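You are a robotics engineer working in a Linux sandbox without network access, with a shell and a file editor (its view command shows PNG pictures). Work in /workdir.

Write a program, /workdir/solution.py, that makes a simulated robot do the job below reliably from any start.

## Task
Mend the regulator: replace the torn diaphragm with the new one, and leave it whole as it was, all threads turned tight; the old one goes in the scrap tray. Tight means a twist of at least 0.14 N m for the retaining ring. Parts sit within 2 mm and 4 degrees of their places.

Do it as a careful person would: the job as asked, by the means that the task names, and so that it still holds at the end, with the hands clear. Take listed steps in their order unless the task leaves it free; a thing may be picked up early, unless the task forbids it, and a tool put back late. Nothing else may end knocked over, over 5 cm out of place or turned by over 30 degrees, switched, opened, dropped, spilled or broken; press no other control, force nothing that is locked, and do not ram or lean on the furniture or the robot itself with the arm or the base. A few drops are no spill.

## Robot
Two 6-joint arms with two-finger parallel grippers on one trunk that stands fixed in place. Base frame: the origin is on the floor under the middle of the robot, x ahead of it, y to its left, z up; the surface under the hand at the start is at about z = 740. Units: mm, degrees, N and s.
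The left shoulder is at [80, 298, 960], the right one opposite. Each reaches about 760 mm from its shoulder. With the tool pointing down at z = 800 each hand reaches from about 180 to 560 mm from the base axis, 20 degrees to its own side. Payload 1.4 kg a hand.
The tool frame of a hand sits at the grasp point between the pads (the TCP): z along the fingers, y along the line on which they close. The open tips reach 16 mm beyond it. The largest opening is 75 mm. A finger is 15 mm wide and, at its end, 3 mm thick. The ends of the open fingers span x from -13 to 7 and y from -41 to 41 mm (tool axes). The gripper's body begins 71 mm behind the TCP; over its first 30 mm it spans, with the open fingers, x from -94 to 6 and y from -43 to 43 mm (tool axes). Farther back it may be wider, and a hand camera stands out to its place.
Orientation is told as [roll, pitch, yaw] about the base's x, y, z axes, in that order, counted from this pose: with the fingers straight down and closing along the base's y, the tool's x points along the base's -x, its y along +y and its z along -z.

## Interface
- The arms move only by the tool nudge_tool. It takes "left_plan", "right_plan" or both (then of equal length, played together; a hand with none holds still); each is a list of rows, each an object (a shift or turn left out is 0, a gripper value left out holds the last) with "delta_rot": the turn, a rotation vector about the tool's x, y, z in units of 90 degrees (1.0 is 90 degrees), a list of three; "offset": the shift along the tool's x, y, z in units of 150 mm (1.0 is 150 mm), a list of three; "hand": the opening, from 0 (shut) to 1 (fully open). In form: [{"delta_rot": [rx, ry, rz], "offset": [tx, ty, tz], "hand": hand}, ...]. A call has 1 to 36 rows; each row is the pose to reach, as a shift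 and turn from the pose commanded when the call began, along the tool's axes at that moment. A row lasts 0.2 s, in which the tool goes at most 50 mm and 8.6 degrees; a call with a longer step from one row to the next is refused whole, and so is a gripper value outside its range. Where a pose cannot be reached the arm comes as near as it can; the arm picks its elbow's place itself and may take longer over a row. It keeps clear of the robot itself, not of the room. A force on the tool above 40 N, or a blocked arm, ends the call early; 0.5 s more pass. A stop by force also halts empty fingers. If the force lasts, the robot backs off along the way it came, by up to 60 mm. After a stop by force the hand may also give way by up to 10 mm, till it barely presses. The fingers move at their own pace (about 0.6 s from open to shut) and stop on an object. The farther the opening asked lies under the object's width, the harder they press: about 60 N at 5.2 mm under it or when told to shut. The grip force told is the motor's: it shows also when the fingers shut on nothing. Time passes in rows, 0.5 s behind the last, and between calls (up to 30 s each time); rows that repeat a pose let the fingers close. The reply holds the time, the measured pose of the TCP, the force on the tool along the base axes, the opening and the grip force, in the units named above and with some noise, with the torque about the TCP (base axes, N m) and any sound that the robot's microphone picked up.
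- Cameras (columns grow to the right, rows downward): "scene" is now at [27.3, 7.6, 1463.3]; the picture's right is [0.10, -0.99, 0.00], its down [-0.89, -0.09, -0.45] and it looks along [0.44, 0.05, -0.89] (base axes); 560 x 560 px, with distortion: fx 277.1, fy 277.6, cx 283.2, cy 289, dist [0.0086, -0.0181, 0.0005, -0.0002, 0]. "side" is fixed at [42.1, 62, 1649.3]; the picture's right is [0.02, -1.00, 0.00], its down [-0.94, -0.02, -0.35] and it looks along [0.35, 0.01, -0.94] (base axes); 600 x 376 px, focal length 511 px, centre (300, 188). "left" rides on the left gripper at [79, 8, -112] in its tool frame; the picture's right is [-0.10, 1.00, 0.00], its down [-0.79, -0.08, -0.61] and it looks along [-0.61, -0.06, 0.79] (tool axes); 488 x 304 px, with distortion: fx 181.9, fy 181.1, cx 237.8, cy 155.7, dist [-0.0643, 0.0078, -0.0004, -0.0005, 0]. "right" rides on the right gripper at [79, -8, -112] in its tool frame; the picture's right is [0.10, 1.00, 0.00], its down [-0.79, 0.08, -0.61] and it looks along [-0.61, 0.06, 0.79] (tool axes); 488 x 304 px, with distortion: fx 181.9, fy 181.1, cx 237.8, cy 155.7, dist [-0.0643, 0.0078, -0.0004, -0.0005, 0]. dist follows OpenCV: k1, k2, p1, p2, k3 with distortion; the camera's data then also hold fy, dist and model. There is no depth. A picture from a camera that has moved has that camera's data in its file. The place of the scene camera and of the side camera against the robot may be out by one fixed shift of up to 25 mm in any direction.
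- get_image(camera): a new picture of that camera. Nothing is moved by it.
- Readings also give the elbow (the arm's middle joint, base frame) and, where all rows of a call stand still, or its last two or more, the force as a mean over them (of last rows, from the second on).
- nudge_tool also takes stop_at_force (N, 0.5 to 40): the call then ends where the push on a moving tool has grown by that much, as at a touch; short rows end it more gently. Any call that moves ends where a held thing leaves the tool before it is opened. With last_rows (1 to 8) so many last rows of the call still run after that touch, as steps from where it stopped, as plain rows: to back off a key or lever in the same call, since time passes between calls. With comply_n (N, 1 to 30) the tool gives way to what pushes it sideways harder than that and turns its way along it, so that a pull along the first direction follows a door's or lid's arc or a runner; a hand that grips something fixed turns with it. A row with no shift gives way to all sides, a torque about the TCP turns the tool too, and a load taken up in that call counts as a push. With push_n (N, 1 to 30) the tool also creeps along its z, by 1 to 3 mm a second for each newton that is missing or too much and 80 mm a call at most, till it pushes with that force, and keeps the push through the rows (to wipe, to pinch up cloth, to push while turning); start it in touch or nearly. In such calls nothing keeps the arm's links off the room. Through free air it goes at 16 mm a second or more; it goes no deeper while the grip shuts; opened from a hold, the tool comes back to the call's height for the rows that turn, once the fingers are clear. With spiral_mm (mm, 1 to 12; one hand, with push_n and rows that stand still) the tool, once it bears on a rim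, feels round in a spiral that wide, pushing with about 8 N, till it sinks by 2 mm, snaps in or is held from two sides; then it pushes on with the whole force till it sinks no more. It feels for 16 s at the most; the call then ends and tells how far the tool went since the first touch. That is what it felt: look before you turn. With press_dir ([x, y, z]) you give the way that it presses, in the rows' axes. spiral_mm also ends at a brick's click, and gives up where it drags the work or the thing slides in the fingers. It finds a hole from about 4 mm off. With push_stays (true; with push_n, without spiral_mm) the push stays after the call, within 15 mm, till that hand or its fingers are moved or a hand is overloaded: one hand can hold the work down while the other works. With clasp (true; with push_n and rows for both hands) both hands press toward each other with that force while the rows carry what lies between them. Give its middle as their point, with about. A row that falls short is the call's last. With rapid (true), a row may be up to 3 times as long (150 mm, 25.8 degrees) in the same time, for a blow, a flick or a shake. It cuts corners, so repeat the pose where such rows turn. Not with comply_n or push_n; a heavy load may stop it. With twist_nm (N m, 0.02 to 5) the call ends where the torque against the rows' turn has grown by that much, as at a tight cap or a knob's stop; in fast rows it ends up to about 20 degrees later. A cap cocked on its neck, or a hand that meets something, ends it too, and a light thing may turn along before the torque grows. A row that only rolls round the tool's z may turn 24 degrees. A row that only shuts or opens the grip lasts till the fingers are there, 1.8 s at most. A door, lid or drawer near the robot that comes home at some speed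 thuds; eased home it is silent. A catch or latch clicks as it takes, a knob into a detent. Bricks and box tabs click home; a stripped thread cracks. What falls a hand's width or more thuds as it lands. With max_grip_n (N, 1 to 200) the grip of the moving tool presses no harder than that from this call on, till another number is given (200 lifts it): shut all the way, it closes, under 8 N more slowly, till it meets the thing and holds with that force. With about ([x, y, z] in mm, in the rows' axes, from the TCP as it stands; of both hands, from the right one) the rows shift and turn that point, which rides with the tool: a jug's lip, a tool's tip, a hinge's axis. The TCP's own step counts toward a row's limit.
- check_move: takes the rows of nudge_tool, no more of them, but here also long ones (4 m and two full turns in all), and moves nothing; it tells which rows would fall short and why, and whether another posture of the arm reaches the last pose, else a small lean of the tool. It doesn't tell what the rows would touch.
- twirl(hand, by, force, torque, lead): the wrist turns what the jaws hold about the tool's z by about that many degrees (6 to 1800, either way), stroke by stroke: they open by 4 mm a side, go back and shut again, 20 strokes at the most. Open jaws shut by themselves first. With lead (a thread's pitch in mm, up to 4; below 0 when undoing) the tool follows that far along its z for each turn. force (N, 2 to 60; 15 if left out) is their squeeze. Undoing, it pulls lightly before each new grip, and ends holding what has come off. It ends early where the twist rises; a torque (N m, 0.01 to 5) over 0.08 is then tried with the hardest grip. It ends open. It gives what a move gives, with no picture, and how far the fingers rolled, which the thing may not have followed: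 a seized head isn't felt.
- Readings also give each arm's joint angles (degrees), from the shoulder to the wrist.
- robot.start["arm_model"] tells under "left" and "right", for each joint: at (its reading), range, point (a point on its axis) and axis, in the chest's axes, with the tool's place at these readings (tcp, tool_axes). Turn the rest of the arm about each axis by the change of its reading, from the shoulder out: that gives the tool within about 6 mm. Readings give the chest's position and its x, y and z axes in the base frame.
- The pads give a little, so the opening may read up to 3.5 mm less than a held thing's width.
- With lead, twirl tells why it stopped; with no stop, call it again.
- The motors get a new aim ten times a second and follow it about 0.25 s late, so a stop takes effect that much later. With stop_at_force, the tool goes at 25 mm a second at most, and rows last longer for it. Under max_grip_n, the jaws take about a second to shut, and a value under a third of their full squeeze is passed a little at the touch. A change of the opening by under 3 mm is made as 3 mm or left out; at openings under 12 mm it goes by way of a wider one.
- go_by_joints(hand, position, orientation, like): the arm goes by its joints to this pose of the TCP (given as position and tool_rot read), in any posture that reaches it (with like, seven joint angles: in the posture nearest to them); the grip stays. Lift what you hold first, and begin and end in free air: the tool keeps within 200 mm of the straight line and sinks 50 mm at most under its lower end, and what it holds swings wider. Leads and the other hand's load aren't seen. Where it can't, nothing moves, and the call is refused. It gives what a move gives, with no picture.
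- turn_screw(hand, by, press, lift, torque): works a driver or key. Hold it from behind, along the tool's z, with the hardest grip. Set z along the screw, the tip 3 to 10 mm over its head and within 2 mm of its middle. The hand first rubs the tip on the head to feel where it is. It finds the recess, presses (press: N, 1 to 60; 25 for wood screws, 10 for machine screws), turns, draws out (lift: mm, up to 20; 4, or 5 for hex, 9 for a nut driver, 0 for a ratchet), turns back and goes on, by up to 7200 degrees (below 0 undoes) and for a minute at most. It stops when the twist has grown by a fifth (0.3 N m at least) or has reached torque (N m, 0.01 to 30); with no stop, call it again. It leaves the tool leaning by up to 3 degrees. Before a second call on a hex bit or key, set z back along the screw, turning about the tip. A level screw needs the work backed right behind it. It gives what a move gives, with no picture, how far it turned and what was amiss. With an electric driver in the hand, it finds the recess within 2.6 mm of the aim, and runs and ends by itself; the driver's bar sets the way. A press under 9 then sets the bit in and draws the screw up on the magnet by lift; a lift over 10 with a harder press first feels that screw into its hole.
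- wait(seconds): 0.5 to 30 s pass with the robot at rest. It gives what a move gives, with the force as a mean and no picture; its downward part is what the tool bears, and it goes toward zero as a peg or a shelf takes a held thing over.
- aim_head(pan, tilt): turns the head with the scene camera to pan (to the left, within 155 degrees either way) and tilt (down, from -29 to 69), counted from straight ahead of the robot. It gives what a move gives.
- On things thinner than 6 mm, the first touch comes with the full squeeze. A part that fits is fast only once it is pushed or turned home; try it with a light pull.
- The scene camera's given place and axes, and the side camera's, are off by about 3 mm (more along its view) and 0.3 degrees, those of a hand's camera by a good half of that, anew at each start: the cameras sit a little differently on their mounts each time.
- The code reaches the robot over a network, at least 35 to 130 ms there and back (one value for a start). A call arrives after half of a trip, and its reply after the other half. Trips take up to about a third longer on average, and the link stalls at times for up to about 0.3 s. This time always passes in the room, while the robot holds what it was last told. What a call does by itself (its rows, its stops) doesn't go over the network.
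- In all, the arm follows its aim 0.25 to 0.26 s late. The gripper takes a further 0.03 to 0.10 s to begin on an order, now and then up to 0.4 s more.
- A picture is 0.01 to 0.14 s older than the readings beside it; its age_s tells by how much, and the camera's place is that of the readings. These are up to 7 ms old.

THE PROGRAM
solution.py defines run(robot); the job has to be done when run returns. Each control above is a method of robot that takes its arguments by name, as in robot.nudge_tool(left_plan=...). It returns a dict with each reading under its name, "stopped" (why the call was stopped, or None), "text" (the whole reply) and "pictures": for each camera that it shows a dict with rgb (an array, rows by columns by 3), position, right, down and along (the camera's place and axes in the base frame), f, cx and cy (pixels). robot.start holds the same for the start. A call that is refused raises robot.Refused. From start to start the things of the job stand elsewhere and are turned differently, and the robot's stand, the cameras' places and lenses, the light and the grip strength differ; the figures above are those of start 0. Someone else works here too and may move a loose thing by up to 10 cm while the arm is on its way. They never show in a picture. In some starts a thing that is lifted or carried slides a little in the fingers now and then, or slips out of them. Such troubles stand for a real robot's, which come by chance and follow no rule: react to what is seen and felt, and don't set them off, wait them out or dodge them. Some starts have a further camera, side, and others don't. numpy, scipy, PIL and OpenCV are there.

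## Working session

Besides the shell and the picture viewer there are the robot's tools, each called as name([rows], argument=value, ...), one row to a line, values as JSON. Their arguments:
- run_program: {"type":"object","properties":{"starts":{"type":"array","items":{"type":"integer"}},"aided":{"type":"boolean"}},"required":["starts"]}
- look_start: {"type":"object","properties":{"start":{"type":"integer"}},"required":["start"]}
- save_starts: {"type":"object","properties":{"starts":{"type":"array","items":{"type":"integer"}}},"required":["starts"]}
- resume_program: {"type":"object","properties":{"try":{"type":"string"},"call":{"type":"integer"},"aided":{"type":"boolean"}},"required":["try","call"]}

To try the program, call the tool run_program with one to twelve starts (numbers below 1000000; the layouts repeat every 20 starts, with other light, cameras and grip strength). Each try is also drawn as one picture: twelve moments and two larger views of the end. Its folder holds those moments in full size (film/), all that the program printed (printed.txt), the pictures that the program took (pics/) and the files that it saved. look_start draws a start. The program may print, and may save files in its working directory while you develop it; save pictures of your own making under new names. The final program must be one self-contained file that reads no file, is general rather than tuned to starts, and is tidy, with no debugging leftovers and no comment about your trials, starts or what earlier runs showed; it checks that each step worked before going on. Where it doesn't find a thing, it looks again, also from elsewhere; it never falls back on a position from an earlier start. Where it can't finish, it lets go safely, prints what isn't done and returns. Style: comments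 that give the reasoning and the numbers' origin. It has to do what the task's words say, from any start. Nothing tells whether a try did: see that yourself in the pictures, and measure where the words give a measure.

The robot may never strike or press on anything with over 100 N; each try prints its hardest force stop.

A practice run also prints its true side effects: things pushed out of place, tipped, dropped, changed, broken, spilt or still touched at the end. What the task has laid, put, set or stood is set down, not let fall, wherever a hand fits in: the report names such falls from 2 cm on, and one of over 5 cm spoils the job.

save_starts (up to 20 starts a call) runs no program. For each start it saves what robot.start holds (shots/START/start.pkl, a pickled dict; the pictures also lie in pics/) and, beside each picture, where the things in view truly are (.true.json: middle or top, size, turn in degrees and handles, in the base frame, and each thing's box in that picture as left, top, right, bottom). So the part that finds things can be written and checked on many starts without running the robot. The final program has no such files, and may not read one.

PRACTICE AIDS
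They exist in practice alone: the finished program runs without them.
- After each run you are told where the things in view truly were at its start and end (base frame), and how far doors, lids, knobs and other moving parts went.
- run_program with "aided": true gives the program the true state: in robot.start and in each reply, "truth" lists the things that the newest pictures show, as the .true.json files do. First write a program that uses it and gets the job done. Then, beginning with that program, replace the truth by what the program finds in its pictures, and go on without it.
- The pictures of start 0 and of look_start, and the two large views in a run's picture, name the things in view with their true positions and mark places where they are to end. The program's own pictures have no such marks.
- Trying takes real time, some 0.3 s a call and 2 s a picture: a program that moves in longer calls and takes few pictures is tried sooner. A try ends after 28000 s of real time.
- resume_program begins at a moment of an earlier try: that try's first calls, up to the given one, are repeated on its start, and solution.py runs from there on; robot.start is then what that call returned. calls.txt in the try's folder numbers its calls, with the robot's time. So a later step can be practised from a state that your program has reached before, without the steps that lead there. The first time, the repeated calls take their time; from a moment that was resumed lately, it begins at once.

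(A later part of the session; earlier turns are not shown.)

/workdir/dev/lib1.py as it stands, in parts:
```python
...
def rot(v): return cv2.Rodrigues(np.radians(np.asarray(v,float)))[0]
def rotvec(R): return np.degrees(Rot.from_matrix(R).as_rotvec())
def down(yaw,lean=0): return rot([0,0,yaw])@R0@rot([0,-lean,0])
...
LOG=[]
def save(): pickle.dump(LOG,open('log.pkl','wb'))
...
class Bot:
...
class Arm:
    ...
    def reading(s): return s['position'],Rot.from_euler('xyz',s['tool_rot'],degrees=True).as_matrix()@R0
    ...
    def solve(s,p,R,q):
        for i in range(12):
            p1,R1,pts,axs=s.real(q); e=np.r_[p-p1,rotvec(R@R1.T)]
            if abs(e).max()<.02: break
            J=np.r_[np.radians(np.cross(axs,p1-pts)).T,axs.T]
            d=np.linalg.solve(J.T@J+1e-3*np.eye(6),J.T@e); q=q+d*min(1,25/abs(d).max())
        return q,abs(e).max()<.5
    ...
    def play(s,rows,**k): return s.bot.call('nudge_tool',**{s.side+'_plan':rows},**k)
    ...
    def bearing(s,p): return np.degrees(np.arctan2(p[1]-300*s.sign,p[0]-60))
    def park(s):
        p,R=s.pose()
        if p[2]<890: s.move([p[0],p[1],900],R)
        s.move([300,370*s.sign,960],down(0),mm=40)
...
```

View /workdir/tmp/a.png

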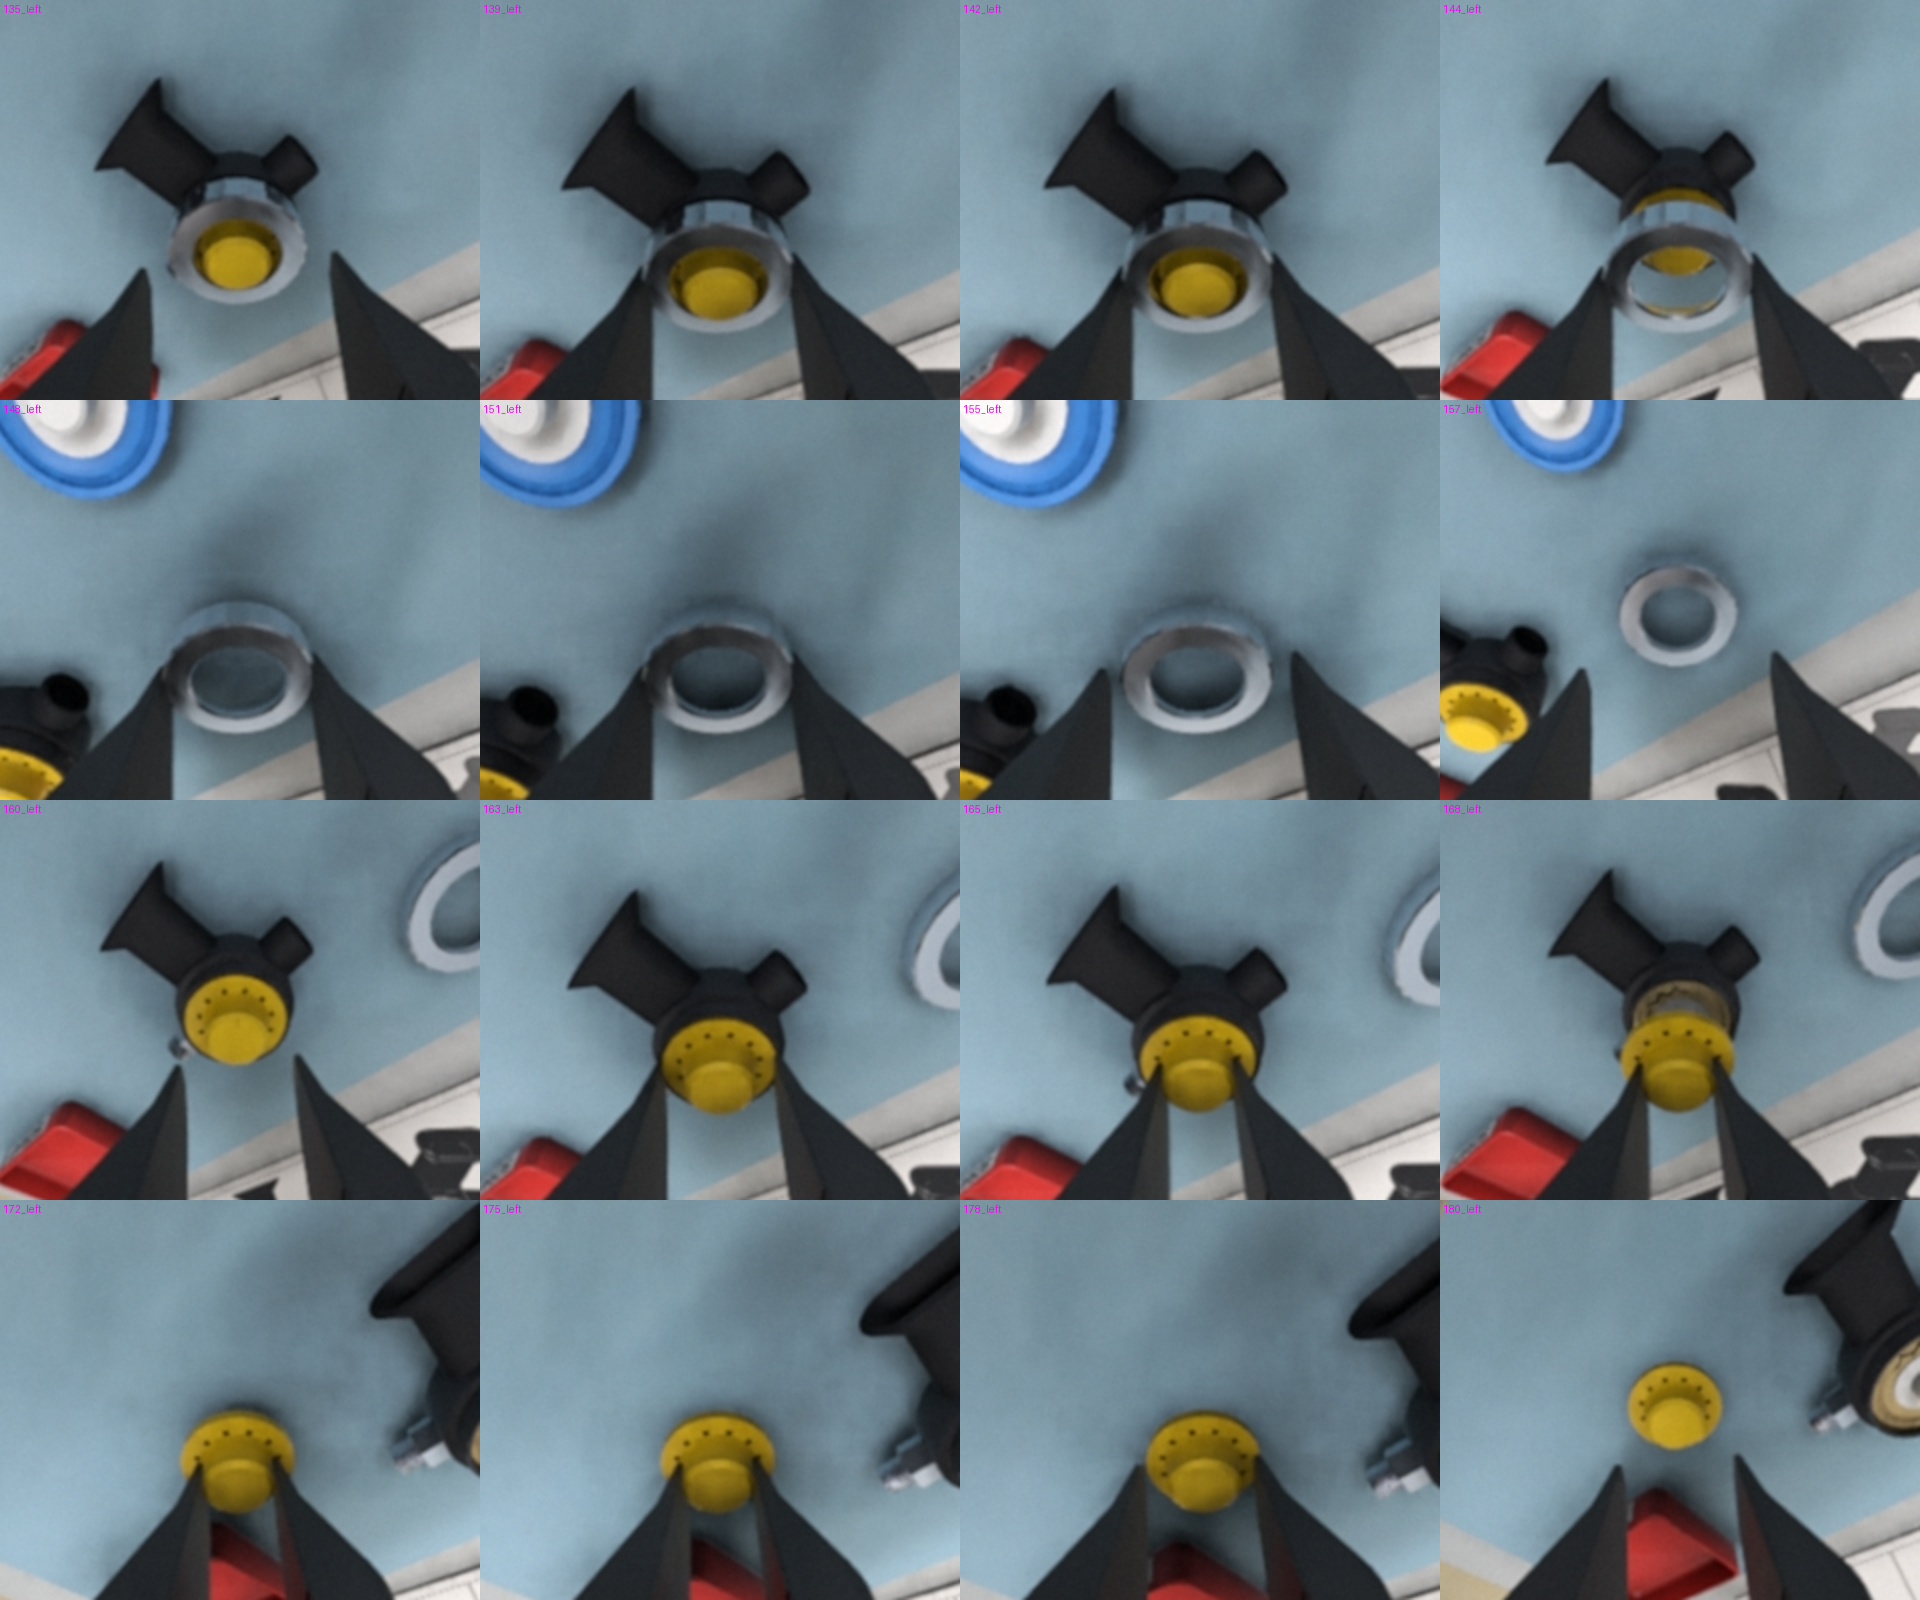

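View /workdir/tmp/b.png

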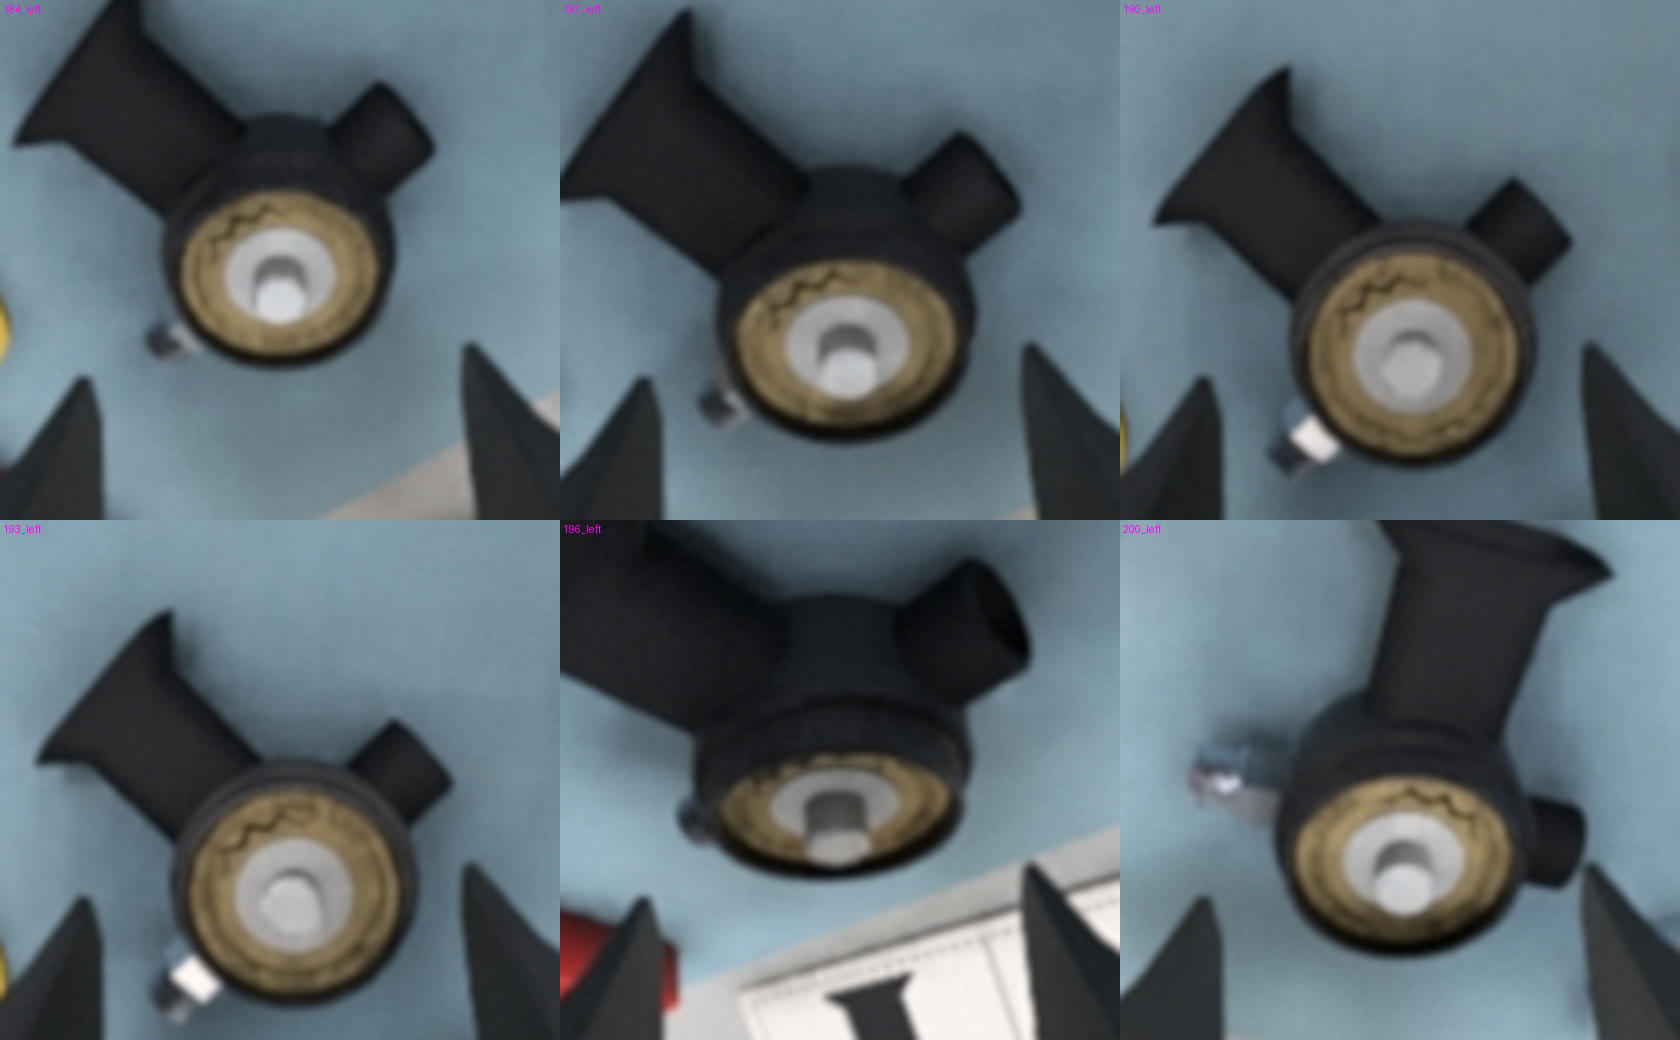

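```bash
cd /workdir; cat > dev/e11.py <<'EOF'
def run(robot):
    b=Bot(robot); LOG.append(dict(arm_model=robot.start['arm_model'],cam=None))
    rng=np.random.default_rng(0)
    for T in (b.left,b.right):
        cmd=list(T.reading()); D=[]
        def go(p,R,n=None,hold=0):
            p0,Ra=cmd; w=rotvec(Ra.T@R); o=Ra.T@(p-p0)
            n=n or int(max(1,np.ceil(np.linalg.norm(o)/25),np.ceil(np.linalg.norm(w)/7)))
            rows=[dict(offset=list(o*min(1,i/n)/150),delta_rot=list(w*min(1,i/n)/90)) for i in range(1,n+hold+1)]
            r=T.play(rows); cmd[:]=p.copy(),R.copy()
            D.append(dict(cmd=(p.copy(),R.copy()),read=T.reading(),q=T.q,F=T['force'],T=T['wrist_torque'],t=r['time_s'],stop=r['stopped']))
        c=np.array([400.,100*T.sign,850]); R=down(T.bearing(c),10.4); go(c,R)
        for ax in (rot([0,0,T.bearing(c)])).T:
            for d in list(np.arange(0,13,2.))+list(np.arange(10,-13,-2.))+list(np.arange(-10,1,2.)): go(c+ax*d,R)
        for k in range(3): go(c,R,hold=8)
        for k in range(40):
            p=c+rng.uniform(-1,1,3)*[70,90,40] if k%4==0 else cmd[0]+rng.normal(size=3)*(8,3,1.5)[k%4-1]
            go(p,down(T.bearing(p)+rng.uniform(-60,60),10.4) if k%4==0 else cmd[1])
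        LOG.append(dict(side=T.side,D=D)); T.park()
    save()
EOF
cat dev/lib1.py dev/e11.py > solution.py
```

```text
(no output)
```

run_program(starts=[0,7,12], aided=true)

```text
start 0: the program ran to its end; ended at 234 s after 242 calls; force stops 0; side effects: none; picture: runs/012_start0/film.png
truly, at the start (base frame, mm): new diaphragm middle [325.0, 205.0, 771.0], turned 90.0 degrees; purge cover middle [380.0, 70.0, 792.0], turned -90.0 degrees; retaining ring middle [380.0, 70.0, 785.0], turned -90.0 degrees; scrap top [410.0, -125.0, 755.0], turned -90.0 degrees; scrap tray middle [410.0, -125.0, 765.0], turned -90.0 degrees; regulator case middle [363.0, 68.0, 769.0], turned -90.0 degrees; regulator job board middle [355.0, 70.0, 752.0], turned -90.0 degrees; regulator leaflet middle [645.0, 73.0, 873.0], turned -94.0 degrees
truly, at the end (base frame, mm): new diaphragm middle [325.0, 205.0, 771.0], turned 90.0 degrees; purge cover middle [380.0, 70.0, 792.0], turned -90.0 degrees; retaining ring middle [380.0, 70.0, 785.0], turned -90.0 degrees; scrap top [410.0, -125.0, 755.0], turned -90.0 degrees; blue hose middle [502.0, -355.0, 744.0]; red hose middle [502.0, -473.0, 744.0]; scrap tray middle [410.0, -125.0, 765.0], turned -90.0 degrees; regulator case middle [363.0, 68.0, 769.0], turned -90.0 degrees; blue hose plug middle [608.0, -387.0, 747.0], turned -90.0 degrees; regulator job board middle [355.0, 70.0, 752.0], turned -90.0 degrees; blue hose plug middle [608.0, -323.0, 747.0], turned -90.0 degrees; red hose plug middle [608.0, -441.0, 747.0], turned -90.0 degrees; red hose plug middle [608.0, -505.0, 747.0], turned -90.0 degrees; green hose plug middle [608.0, -559.0, 747.0], turned -90.0 degrees

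start 7: the program ran to its end; ended at 238 s after 242 calls; force stops 0; side effects: none; picture: runs/012_start7/film.png
truly, at the start (base frame, mm): new diaphragm middle [275.0, 105.0, 771.0], turned 90.0 degrees; purge cover middle [330.0, -30.0, 792.0], turned -90.0 degrees; retaining ring middle [330.0, -30.0, 785.0], turned -90.0 degrees; scrap top [360.0, -225.0, 755.0], turned -90.0 degrees; scrap tray middle [360.0, -225.0, 765.0], turned -90.0 degrees; regulator case middle [313.0, -32.0, 769.0], turned -90.0 degrees; regulator job board middle [305.0, -30.0, 752.0], turned -90.0 degrees; regulator leaflet middle [621.0, -66.0, 873.0], turned -84.0 degrees; blue hose middle [452.0, -455.0, 744.0]; blue hose plug middle [557.0, -423.0, 747.0], turned -90.0 degrees; blue hose plug middle [557.0, -487.0, 747.0], turned -90.0 degrees; red hose middle [452.0, -573.0, 744.0]
truly, at the end (base frame, mm): new diaphragm middle [275.0, 105.0, 771.0], turned 90.0 degrees; purge cover middle [330.0, -30.0, 792.0], turned -90.0 degrees; retaining ring middle [330.0, -30.0, 785.0], turned -90.0 degrees; scrap top [360.0, -225.0, 755.0], turned -90.0 degrees; scrap tray middle [360.0, -225.0, 765.0], turned -90.0 degrees; blue hose middle [452.0, -455.0, 744.0]; red hose middle [452.0, -573.0, 744.0]; blue hose plug middle [557.0, -423.0, 747.0], turned -90.0 degrees; blue hose plug middle [557.0, -487.0, 747.0], turned -90.0 degrees; red hose plug middle [557.0, -541.0, 747.0], turned -90.0 degrees; regulator case middle [313.0, -32.0, 769.0], turned -90.0 degrees; regulator job board middle [305.0, -30.0, 752.0], turned -90.0 degrees; red hose plug middle [557.0, -605.0, 747.0], turned -90.0 degrees; green hose plug middle [557.0, -659.0, 747.0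], turned -90.0 degrees

start 12: the program ran to its end; ended at 227 s after 242 calls; force stops 0; side effects: none; picture: runs/012_start12/film.png
truly, at the start (base frame, mm): new diaphragm middle [275.0, 155.0, 771.0], turned 90.0 degrees; purge cover middle [330.0, 20.0, 792.0], turned -90.0 degrees; retaining ring middle [330.0, 20.0, 785.0], turned -90.0 degrees; scrap top [360.0, -175.0, 755.0], turned -90.0 degrees; scrap tray middle [360.0, -175.0, 765.0], turned -90.0 degrees; regulator case middle [313.0, 18.0, 769.0], turned -90.0 degrees; regulator job board middle [305.0, 20.0, 752.0], turned -90.0 degrees; regulator leaflet middle [600.0, 11.0, 873.0], turned -92.0 degrees; blue hose middle [452.0, -405.0, 744.0]; blue hose plug middle [558.0, -373.0, 747.0], turned -90.0 degrees
truly, at the end (base frame, mm): new diaphragm middle [275.0, 155.0, 771.0], turned 90.0 degrees; purge cover middle [330.0, 20.0, 792.0], turned -90.0 degrees; retaining ring middle [330.0, 20.0, 785.0], turned -90.0 degrees; scrap top [360.0, -175.0, 755.0], turned -90.0 degrees; blue hose middle [452.0, -405.0, 744.0]; scrap tray middle [360.0, -175.0, 765.0], turned -90.0 degrees; red hose middle [452.0, -523.0, 744.0]; blue hose plug middle [558.0, -373.0, 747.0], turned -90.0 degrees; blue hose plug middle [558.0, -437.0, 747.0], turned -90.0 degrees; red hose plug middle [558.0, -491.0, 747.0], turned -90.0 degrees; red hose plug middle [558.0, -555.0, 747.0], turned -90.0 degrees; regulator case middle [313.0, 18.0, 769.0], turned -90.0 degrees; regulator job board middle [305.0, 20.0, 752.0], turned -90.0 degrees
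```

```bash
cd /workdir; python -c "import matplotlib; print(matplotlib.__version__)"; cat > tmp/fr.py <<'EOF'
import sys; sys.path.insert(0,'/workdir/dev')
from lib1 import *
class Fake:
    def __init__(s,am): s.start={'arm_model':am,'chest axes':np.eye(3),'chest position':[0,0,960.]}
def load(s):
    L=pickle.load(open(f'/workdir/runs/012_start{s}/log.pkl','rb')); b=Bot(Fake(L[0]['arm_model'])); out=[]
    for e in L[1:]:
        A=b.arms[e['side']]; D=e['D']
        for d in D:
            d['qc']=A.solve(*d['cmd'],d['q'].copy())[0]; d['qm']=A.solve(*d['read'],d['q'].copy())[0]
        out.append((A,D))
    return out
if __name__=='__main__':
    A,D=load(0)[0]; U=rot([0,0,A.bearing([400,100])]); c=np.array([400,100,850.])
    for d in D: print(U.T@(d['cmd'][0]-c),'err',U.T@(d['read'][0]-d['cmd'][0]),'dq',d['qm']-d['qc'],'F',U.T@d['F'])
EOF
python tmp/fr.py
```

```text
[0. 0. 0.] err [-0.8   1.16  0.4 ] dq [-0.3  -0.11  0.07  0.13 -0.29  0.07] F [-3.5   0.03 -0.8 ]
[0. 0. 0.] err [-0.87  0.88  0.7 ] dq [-0.22 -0.15  0.06  0.18 -0.19  0.05] F [-0.35 -0.79  0.6 ]
[ 2. -0.  0.] err [-0.32  0.29  0.5 ] dq [-0.13 -0.19  0.19 -0.09 -0.18  0.13] F [-1.89 -0.53  0.5 ]
[4. 0. 0.] err [0.57 0.71 0.5 ] dq [-0.19 -0.1   0.04 -0.14 -0.19  0.08] F [-1.2  -0.13 -0.1 ]
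[ 6. -0.  0.] err [0.79 0.28 0.8 ] dq [-0.13 -0.16  0.07 -0.21 -0.17  0.14] F [-0.37 -0.56  0.2 ]
[ 8. -0.  0.] err [0.25 0.56 0.6 ] dq [-0.17 -0.26  0.27 -0.31 -0.18  0.1 ] F [-1.58 -0.47  0.  ]
[10.  0.  0.] err [ 0.44 -0.01  0.7 ] dq [-0.08 -0.23  0.2  -0.27 -0.18  0.08] F [-0.81 -0.59  0.  ]
[12.  0.  0.] err [0.34 0.53 1.3 ] dq [-0.16 -0.29  0.17 -0.17 -0.18  0.1 ] F [-2.91 -0.78  0.2 ]
[10.  0.  0.] err [1.49 0.38 0.7 ] dq [-0.14 -0.01 -0.16 -0.14 -0.18  0.12] F [0.84 0.15 0.2 ]
[ 8. -0.  0.] err [ 0.2   0.07 -1.6 ] dq [-0.09  0.43 -0.31  0.18 -0.19  0.07] F [ 1.03  0.03 -0.3 ]
[ 6. -0.  0.] err [-0.1   0.22 -3.2 ] dq [-0.12  0.76 -0.45  0.29 -0.19  0.05] F [ 0.91 -0.16  0.2 ]
[4. 0. 0.] err [-0.47  0.11 -2.8 ] dq [-0.1   0.57 -0.23  0.16 -0.19  0.06] F [ 1.85 -0.19 -0.2 ]
[ 2. -0.  0.] err [-0.7  -0.05 -2.9 ] dq [-0.08  0.62 -0.28  0.26 -0.19  0.08] F [-0.03  0.45 -0.6 ]
[0. 0. 0.] err [-0.57 -0.22 -2.5 ] dq [-0.06  0.61 -0.36  0.35 -0.18  0.11] F [ 0.83  0.95 -0.6 ]
[-2.  0.  0.] err [-0.32 -0.2  -2.3 ] dq [-0.06  0.56 -0.32  0.26 -0.18  0.1 ] F [1.79 0.7  0.4 ]
[-4. -0.  0.] err [-0.15 -0.24 -2.2 ] dq [-0.05  0.58 -0.38  0.3  -0.18  0.11] F [ 2.31 -0.96  0.8 ]
[-6.  0.  0.] err [-0.43 -0.3  -2.4 ] dq [-0.05  0.54 -0.27  0.22 -0.18  0.12] F [ 1.21 -0.68 -0.3 ]
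[-8.  0.  0.] err [-0.46 -0.22 -2.5 ] dq [-0.05  0.55 -0.25  0.2  -0.2   0.01] F [ 1.12  0.08 -0.2 ]
[-10.  -0.   0.] err [-0.81 -0.56 -2.7 ] dq [-0.01  0.49 -0.11  0.11 -0.19  0.06] F [ 1.14  1.02 -0.1 ]
[-12.  -0.   0.] err [-1.14  0.05 -1.7 ] dq [-0.1   0.34 -0.11  0.27 -0.19  0.07] F [ 0.93  0.2  -0.3 ]
[-10.  -0.   0.] err [-2.54 -0.18 -1.4 ] dq [-0.06 -0.05  0.43  0.02 -0.2   0.  ] F [-0.78  0.93 -0.4 ]
[-8.  0.  0.] err [-0.01 -0.19  1.1 ] dq [-0.06 -0.18  0.01  0.07 -0.2   0.01] F [-1.68  0.29 -0.8 ]
[-6.  0.  0.] err [-0.19  0.07  0.7 ] dq [-0.1  -0.18  0.12 -0.03 -0.19  0.07] F [-2.02  0.09 -0.8 ]
[-4. -0.  0.] err [ 0.02 -0.14  0.4 ] dq [-0.07 -0.2   0.22 -0.22 -0.18  0.1 ] F [-1.07 -1.33 -0.2 ]
[-2.  0.  0.] err [-0.28 -0.07  1.3 ] dq [-0.08 -0.34  0.21 -0.08 -0.18  0.09] F [-3.2   0.32 -0.5 ]
[0. 0. 0.] err [ 0.53 -0.5   1.  ] dq [-0.01 -0.23  0.13 -0.19 -0.19  0.05] F [-1.78 -0.12  0.1 ]
[0. 0. 0.] err [ 0.51 -0.28  1.2 ] dq [-0.04 -0.25  0.11 -0.16 -0.2   0.02] F [-1.35  0.13  0.3 ]
[-0.  2.  0.] err [ 0.64 -0.93  1.1 ] dq [ 0.05 -0.22  0.08 -0.16 -0.18  0.11] F [-0.65 -0.27 -0.1 ]
[-0.  4.  0.] err [ 0.69 -1.62  1.1 ] dq [ 0.14 -0.3   0.2  -0.31 -0.16  0.21] F [-1.42  0.44 -0.4 ]
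[-0.  6.  0.] err [ 0.65 -1.79  1.3 ] dq [ 0.21 -0.32  0.2  -0.27 -0.05  0.27] F [-0.36  0.02 -0.5 ]
[0. 8. 0.] err [ 0.93 -1.3   1.2 ] dq [ 0.14 -0.26  0.12 -0.26 -0.07  0.2 ] F [-0.94  0.03 -0.1 ]
[ 0. 10.  0.] err [ 0.83 -1.16  1.2 ] dq [ 0.16 -0.19  0.01 -0.12  0.04  0.22] F [-0.34  0.38 -0.1 ]
[ 0. 12.  0.] err [ 0.54 -0.89  1.3 ] dq [ 0.12 -0.26  0.1  -0.14  0.03  0.19] F [ 2.62 -0.9   0.1 ]
[ 0. 10.  0.] err [0.6  0.22 1.2 ] dq [-0.03 -0.23  0.08 -0.14 -0.02 -0.06] F [-1.03 -0.03  0.1 ]
[0. 8. 0.] err [0.64 0.96 1.2 ] dq [-0.14 -0.22  0.06 -0.14 -0.04 -0.17] F [-1.17  0.01  0.  ]
[-0.  6.  0.] err [0.56 0.94 1.3 ] dq [-0.13 -0.25  0.08 -0.13 -0.04 -0.16] F [-0.53 -0.08 -0.4 ]
[-0.  4.  0.] err [0.64 1.02 1.3 ] dq [-0.18 -0.23  0.05 -0.12 -0.16 -0.31] F [-1.47  0.53  0.5 ]
[-0.  2.  0.] err [0.53 0.05 1.5 ] dq [-0.05 -0.27  0.07 -0.09 -0.12 -0.08] F [ 0.33  1.01 -0.6 ]
[0. 0. 0.] err [0.5  0.53 1.2 ] dq [-0.15 -0.25  0.11 -0.16 -0.25 -0.28] F [-0.81 -0.01 -0.3 ]
[ 0. -2.  0.] err [0.57 0.83 1.1 ] dq [-0.2  -0.23  0.1  -0.17 -0.24 -0.23] F [-0.13  0.62  0.4 ]
[ 0. -4.  0.] err [0.4  0.76 1.1 ] dq [-0.19 -0.27  0.16 -0.19 -0.24 -0.22] F [-0.77  0.13 -0.2 ]
[ 0. -6.  0.] err [0.48 0.25 1.2 ] dq [-0.15 -0.26  0.12 -0.16 -0.35 -0.28] F [0.04 0.14 0.  ]
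[-0. -8.  0.] err [ 0.38 -0.13  1.3 ] dq [-0.1  -0.29  0.15 -0.16 -0.34 -0.23] F [0.54 0.66 0.  ]
[ -0. -10.   0.] err [ 0.46 -0.05  1.  ] dq [-0.15 -0.25  0.16 -0.21 -0.45 -0.28] F [-0.45 -0.03  0.1 ]
[ -0. -12.   0.] err [0.91 0.   1.3 ] dq [-0.16 -0.18 -0.02 -0.11 -0.45 -0.29] F [-0.34  0.38  0.4 ]
[ -0. -10.   0.] err [ 0.95 -0.69  1.3 ] dq [-0.07 -0.17 -0.04 -0.1  -0.39 -0.  ] F [-1.26  0.77 -0.4 ]
[-0. -8.  0.] err [ 0.96 -2.11  1.3 ] dq [ 0.13 -0.16 -0.05 -0.09 -0.36  0.19] F [-0.72  0.04 -0.4 ]
[ 0. -6.  0.] err [ 1.02 -2.45  1.3 ] dq [ 0.18 -0.15 -0.07 -0.08 -0.35  0.24] F [ 0.16  0.32 -0.5 ]
[ 0. -4.  0.] err [ 1.31 -2.77  1.2 ] dq [ 0.22 -0.08 -0.16 -0.07 -0.34  0.28] F [ 0.21 -1.15 -0.5 ]
[ 0. -2.  0.] err [ 1.24 -1.68  1.4 ] dq [ 0.11 -0.12 -0.15 -0.03 -0.26  0.17] F [ 0.55 -0.14  0.3 ]
[0. 0. 0.] err [ 1.1  -2.26  1.4 ] dq [ 0.23 -0.15 -0.11 -0.05 -0.14  0.29] F [-0.01 -0.58  0.3 ]
[0. 0. 0.] err [ 1.1  -2.26  1.3 ] dq [ 0.23 -0.14 -0.09 -0.07 -0.14  0.29] F [-0.06 -0.5  -0.1 ]
[0. 0. 2.] err [ 0.86 -2.05 -0.5 ] dq [ 0.2   0.04  0.06 -0.3  -0.15  0.27] F [-0.6  -0.35  0.2 ]
[0. 0. 4.] err [-0.67 -2.02 -2.2 ] dq [ 0.2   0.21  0.2  -0.21 -0.15  0.26] F [-3.12  0.37 -0.4 ]
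[0. 0. 6.] err [-0.95 -1.14 -3.3 ] dq [ 0.08  0.32  0.29 -0.31 -0.18  0.14] F [ 0.29  0.29 -1.2 ]
[0. 0. 8.] err [-1.22 -2.46 -3.5 ] dq [ 0.27  0.37  0.27 -0.24 -0.16  0.23] F [ 3.33  0.45 -0.8 ]
[ 0.  0. 10.] err [-1.   -1.05 -4.  ] dq [ 0.06  0.53  0.12 -0.16 -0.18  0.13] F [-0.11 -0.41 -1.2 ]
[ 0.  0. 12.] err [-0.68 -1.21 -4.8 ] dq [ 0.09  0.65  0.13 -0.28 -0.17  0.15] F [ 0.22 -0.57  0.1 ]
[ 0.  0. 10.] err [-0.44 -1.42 -2.6 ] dq [ 0.12  0.46 -0.09  0.03 -0.17  0.18] F [ 0.66 -0.54  0.6 ]
[0. 0. 8.] err [ 0.21 -1.15 -0.8 ] dq [ 0.08  0.37 -0.39  0.32 -0.18  0.14] F [ 0.37  1.15 -0.4 ]
[0. 0. 6.] err [ 0.03 -1.03  0.  ] dq [ 0.06  0.18 -0.29  0.3  -0.18  0.12] F [ 0.09  0.05 -0.7 ]
[0. 0. 4.] err [ 0.37 -0.83  0.4 ] dq [ 0.03  0.13 -0.31  0.27 -0.18  0.1 ] F [-0.38 -0.34  0.4 ]
[0. 0. 2.] err [ 1.05 -1.59  2.1 ] dq [ 0.14 -0.03 -0.46  0.39 -0.18  0.11] F [-0.46  0.78  0.3 ]
[0. 0. 0.] err [ 1.04 -0.78  2.7 ] dq [ 0.03 -0.26 -0.24  0.2  -0.18  0.09] F [-0.17 -0.1   0.4 ]
[ 0.  0. -2.] err [ 0.49 -0.64  2.8 ] dq [ 0.01 -0.38 -0.07  0.15 -0.19  0.07] F [-2.1   0.62 -0.2 ]
[ 0.  0. -4.] err [ 1.34 -1.3   3.4 ] dq [ 0.1  -0.34 -0.28  0.22 -0.17  0.16] F [ 0.7 -0.4 -0.6]
[ 0.  0. -6.] err [ 1.07 -0.64  3.3 ] dq [ 0.01 -0.4  -0.17  0.17 -0.19  0.07] F [ 1.98 -0.81 -0.5 ]
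[ 0.  0. -8.] err [ 1.47 -1.11  3.1 ] dq [ 0.07 -0.22 -0.41  0.32 -0.17  0.14] F [-0.43 -0.25 -0.2 ]
[  0.   0. -10.] err [ 1.  -1.5  2.3] dq [ 0.13 -0.25 -0.16  0.11 -0.16  0.19] F [0.76 0.1  0.5 ]
[  0.   0. -12.] err [ 0.85 -1.24  2.  ] dq [ 0.09 -0.17 -0.21  0.19 -0.17  0.15] F [-0.27  0.07  0.7 ]
[  0.   0. -10.] err [ 0.69 -0.98  0.3 ] dq [ 0.05 -0.06  0.02 -0.16 -0.18  0.12] F [-0.64 -0.49  0.5 ]
[ 0.  0. -8.] err [-0.15 -1.13 -1.6 ] dq [ 0.08  0.11  0.22 -0.33 -0.17  0.14] F [0.64 0.49 0.7 ]
[ 0.  0. -6.] err [-0.15 -1.13 -2.3 ] dq [ 0.08  0.25  0.16 -0.31 -0.17  0.14] F [ 0.06 -0.89  0.  ]
[ 0.  0. -4.] err [-0.51 -1.11 -3.1 ] dq [ 0.07  0.42  0.09 -0.21 -0.18  0.13] F [-0.18 -0.68  0.  ]
[ 0.  0. -2.] err [-1.35 -1.26 -4.5 ] dq [ 0.09  0.53  0.26 -0.29 -0.17  0.16] F [ 0.97 -0.47 -0.9 ]
[0. 0. 0.] err [-1.29 -2.15 -5.2 ] dq [ 0.23  0.68  0.18 -0.27 -0.18  0.09] F [-1.89  0.05 -1.  ]
[0. 0. 0.] err [-0.97 -0.92 -4.8 ] dq [ 0.04  0.63  0.17 -0.3  -0.18  0.11] F [-0.1   0.17  0.  ]
[0. 0. 0.] err [-0.83 -0.95 -4.6 ] dq [ 0.05  0.64  0.11 -0.24 -0.18  0.11] F [ 0.6  -0.23 -0.2 ]
[0. 0. 0.] err [-0.75 -0.9  -4.5 ] dq [ 0.04  0.65  0.07 -0.21 -0.18  0.11] F [ 0.47  0.39 -0.1 ]
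[ 37.54 -26.   -36.72] err [-1.76  0.28  5.82] dq [-0.07 -0.86  0.08  0.78 -0.12  0.15] F [-0.04 -0.14  1.8 ]
[ 32.38 -25.67 -26.29] err [-0.85  1.06 -3.81] dq [-0.13  0.46  0.14 -0.26  0.02  0.14] F [-0.39 -0.92 -0.7 ]
[ 35.9  -26.05 -30.09] err [-0.42  0.05  1.29] dq [-0.02 -0.32  0.25 -0.1  -0.01  0.23] F [-3.39  0.44 -0.1 ]
[ 35.06 -26.47 -33.57] err [1.49 0.64 3.87] dq [-0.1  -0.34 -0.34  0.32  0.    0.08] F [-0.75  0.49  0.5 ]
[-77.24   2.52 -25.95] err [ 0.55 -1.92 -1.95] dq [ 0.21  0.47 -0.13 -0.21 -0.3  -0.14] F [-1.8  -0.48 -0.9 ]
[-81.09   4.08 -17.61] err [ 1.81 -1.64 -1.39] dq [ 0.19  0.46 -0.26 -0.25 -0.2   0.11] F [ 2.03  0.5  -0.9 ]
[-83.5    7.42 -19.6 ] err [-0.47 -1.94 -1.1 ] dq [ 0.24  0.33 -0.15  0.22 -0.15  0.31] F [ 1.12  0.08 -0.1 ]
[-83.74   8.85 -19.46] err [-0.03 -1.74 -1.44] dq [ 0.25  0.51 -0.31  0.27 -0.07  0.32] F [ 0.41 -0.11 -0.5 ]
[ 16.12 109.89  14.84] err [-1.33 -0.72  0.76] dq [ 0.17 -0.47  0.59 -0.19  0.43  0.48] F [-3.7 -1.6  0.2]
[ 10.   104.36  13.57] err [-1.19  0.37 -2.97] dq [-0.    0.52 -0.15  0.22  0.22 -0.04] F [4.43 0.75 0.3 ]
[ 11.07 105.73  14.64] err [-1.98 -0.49 -3.54] dq [0.12 0.36 0.24 0.03 0.33 0.08] F [-2.6  -0.71 -1.1 ]
[ 10.33 105.07  15.81] err [-0.56  0.8  -3.41] dq [-0.01  0.52 -0.05 -0.06  0.29  0.04] F [0.78 0.46 0.1 ]
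[-23.69   1.   -14.25] err [-0.26  1.85 -2.35] dq [-0.29  0.69 -0.47  0.38 -0.04 -0.17] F [ 0.97 -0.47 -0.5 ]
[-19.37   6.   -16.76] err [-1.83 -0.14  0.26] dq [ 0.04 -0.12  0.12  0.31  0.03 -0.06] F [-1.79 -0.7   0.  ]
[-18.58  13.28 -11.36] err [-0.4   0.26 -2.14] dq [ 0.04  0.15  0.3  -0.42  0.2   0.04] F [ 0.14 -0.04  0.2 ]
[-17.16  14.75 -13.17] err [-0.47 -0.75  0.17] dq [ 0.16 -0.18  0.24 -0.14  0.14  0.15] F [-1.12 -0.66  0.2 ]
[ 85.72 -41.76 -13.11] err [0.3  1.64 2.11] dq [-0.24 -0.41  0.28 -0.15 -0.12 -0.  ] F [ 2.28 -0.52  0.5 ]
[ 85.86 -35.22 -22.58] err [ 1.41 -2.09  4.38] dq [ 0.23 -0.29 -0.47  0.31  0.05  0.19] F [ 0.36 -0.02  0.5 ]
[ 84.81 -37.36 -26.09] err [ 0.52 -1.79  3.49] dq [ 0.21 -0.34 -0.17  0.24  0.01 -0.05] F [-1.25 -0.04  0.1 ]
[ 87.44 -36.67 -25.6 ] err [-0.41 -2.4   2.  ] dq [ 0.34 -0.51  0.49 -0.26  0.17  0.08] F [ 1.89 -0.05  0.4 ]
[ 48.18 -34.41  35.37] err [ 1.49 -3.08 -2.87] dq [ 0.26  0.53 -0.24 -0.31 -0.29  0.15] F [ 2.61  0.49 -0.3 ]
[ 32.77 -42.99  40.84] err [-0.55  1.03 -4.04] dq [-0.23  0.6  -0.06  0.04 -0.27 -0.06] F [-0.55  0.14 -0.4 ]
[ 36.31 -43.06  46.3 ] err [-4.03  2.18 -7.  ] dq [-0.36  0.35  1.03 -0.26 -0.34 -0.11] F [-1.88  1.22 -1.1 ]
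[ 35.1  -44.92  47.71] err [-3.38  3.6  -7.81] dq [-0.54  0.6   0.8  -0.19 -0.32 -0.1 ] F [-0.79  0.35 -1.3 ]
[31.34 17.89  2.34] err [ 1.24 -1.87  3.46] dq [ 0.21 -0.27 -0.35  0.27 -0.18 -0.25] F [-0.37 -0.56  0.2 ]
[33.16  8.84 -7.88] err [ 1.12 -0.05  2.38] dq [-0.03 -0.23 -0.17  0.04 -0.18 -0.3 ] F [-1.27  0.18  0.5 ]
[33.9  11.3  -3.99] err [ 0.21 -1.44  0.09] dq [ 0.12 -0.2   0.33 -0.38 -0.2  -0.04] F [-0.43 -0.25 -0.2 ]
[31.64 12.91 -4.42] err [ 1.16 -2.2  -0.68] dq [ 0.23  0.19 -0.15 -0.14 -0.15  0.09] F [1.03 0.61 0.3 ]
[ -0.03 100.47  36.58] err [-0.5  -0.55 -3.88] dq [ 0.06  0.67 -0.14  0.09  0.05  0.21] F [-0.11 -0.41 -0.4 ]
[  6.42 105.76  31.89] err [ 0.61 -0.57  1.81] dq [ 0.15 -0.11 -0.24  0.18  0.19  0.29] F [-2.37 -0.7  -1.1 ]
[  5.09 100.1   33.4 ] err [ 0.03  1.65 -1.4 ] dq [-0.17  0.45 -0.39  0.24  0.11 -0.08] F [ 0.75  0.9  -0.5 ]
[  6.49 100.64  31.79] err [-0.57  0.53  0.21] dq [-0.01  0.11 -0.22  0.33  0.21  0.09] F [-0.54  0.73  0.4 ]
[-46.24  62.81 -36.76] err [-0.52  0.52 -1.64] dq [-0.19  0.3  -0.02 -0.09 -0.28 -0.37] F [ 1.75 -0.02  0.5 ]
[-63.33  56.35 -41.41] err [-0.16 -0.29 -2.09] dq [-0.12  0.44 -0.09 -0.12 -0.42 -0.4 ] F [ 0.7   0.18 -0.7 ]
[-62.93  56.32 -40.81] err [-0.68 -0.45 -2.89] dq [-0.14  0.52  0.02 -0.2  -0.44 -0.21] F [ 0.07 -0.31 -1.  ]
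[-61.46  55.86 -38.67] err [-1.63 -1.67 -3.23] dq [ 0.04  0.45  0.22 -0.18 -0.36  0.08] F [-0.6  -0.35 -0.4 ]
[-38.08 -54.91  -5.58] err [ 0.95 -0.11  0.38] dq [-0.08 -0.05 -0.02 -0.19 -0.19 -0.12] F [-0.75  1.07  0.3 ]
[-32.57 -50.97 -16.99] err [-1.99 -1.73 -0.11] dq [ 0.21 -0.11  0.2   0.2  -0.16  0.25] F [-0.12 -0.19 -0.2 ]
[-31.74 -53.16 -21.26] err [-1.52 -0.74  0.66] dq [ 0.06 -0.12  0.03  0.35 -0.19 -0.01] F [-0.65 -0.27  0.1 ]
[-30.98 -53.7  -22.8 ] err [-1.97 -1.53  1.3 ] dq [ 0.19 -0.25  0.07  0.44 -0.18  0.02] F [-2.7   0.85  0.6 ]Traceback (most recent call last):
  File "<string>", line 1, in <module>
    import matplotlib; print(matplotlib.__version__)
    ^^^^^^^^^^^^^^^^^
ModuleNotFoundError: No module named 'matplotlib'
```

```bash
cd /workdir; cat > tmp/fr2.py <<'EOF'
from fr import *
for s in (0,7,12):
  for A,D in load(s):
    qc=np.array([d['qc'] for d in D]);qm=np.array([d['qm'] for d in D]); best=[];rm=[];r0=[];bias=[]
    for j in range(6):
        out=[]
        for f in np.arange(0,1,.02):
            lag=0;e=[];bs=[]
            for i in range(1,len(D)):
                dc=qc[i,j]-qc[i-1,j];dm=qm[i,j]-qm[i-1,j]
                new=np.clip(lag+dc,-f,f); pred=dc-(new-lag)
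                if abs(dc)<4: e.append(dm-pred)
                lag=new if abs(dc)>4 else np.clip(lag+dc-dm,-f,f)*.5+.5*new; bs.append(qc[i,j]-qm[i,j]-lag)
            out.append((np.sqrt(np.mean(np.square(e))),f,np.mean(bs),np.std(bs)))
        best.append(min(out)[1]);rm.append(min(out)[0]);r0.append(out[0][0]);bias.append(min(out)[2:])
    print(s,A.side,'f',np.array(best),'rms',np.array(rm),'none',np.array(r0),'bias',np.array(bias)[:,0],np.array(bias)[:,1])
EOF
cd tmp; python fr2.py
```

```text
0 left f [0.16 0.46 0.26 0.24 0.34 0.22] rms [0.09 0.11 0.15 0.17 0.07 0.08] none [0.12 0.27 0.24 0.23 0.08 0.12] bias [ 0.02 -0.15  0.03 -0.01  0.18 -0.02] [0.12 0.1  0.15 0.14 0.13 0.09]
0 right f [0.12 0.38 0.26 0.34 0.04 0.16] rms [0.08 0.13 0.14 0.12 0.07 0.08] none [0.11 0.25 0.21 0.22 0.07 0.13] bias [ 0.05 -0.16  0.02 -0.04 -0.13  0.11] [0.08 0.1  0.14 0.13 0.19 0.14]
7 left f [0.12 0.42 0.24 0.22 0.44 0.2 ] rms [0.09 0.12 0.15 0.13 0.07 0.08] none [0.12 0.28 0.24 0.2  0.1  0.11] bias [-0.13 -0.25  0.2  -0.18 -0.33 -0.13] [0.12 0.15 0.24 0.17 0.25 0.17]
7 right f [0.18 0.36 0.18 0.18 0.42 0.2 ] rms [0.09 0.15 0.19 0.16 0.04 0.08] none [0.14 0.24 0.23 0.21 0.05 0.15] bias [ 0.04 -0.07 -0.04  0.05  0.08 -0.01] [0.13 0.17 0.24 0.21 0.15 0.13]
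12 left f [0.12 0.36 0.16 0.18 0.34 0.2 ] rms [0.09 0.11 0.15 0.11 0.06 0.09] none [0.11 0.26 0.19 0.17 0.08 0.11] bias [-0.04 -0.1   0.   -0.05 -0.1   0.02] [0.08 0.14 0.21 0.16 0.1  0.12]
12 right f [0.12 0.34 0.26 0.24 0.   0.16] rms [0.09 0.14 0.18 0.17 0.06 0.07] none [0.12 0.24 0.26 0.23 0.06 0.13] bias [ 0.1   0.   -0.08 -0.04 -0.16  0.03] [0.11 0.19 0.24 0.21 0.24 0.1 ]
```

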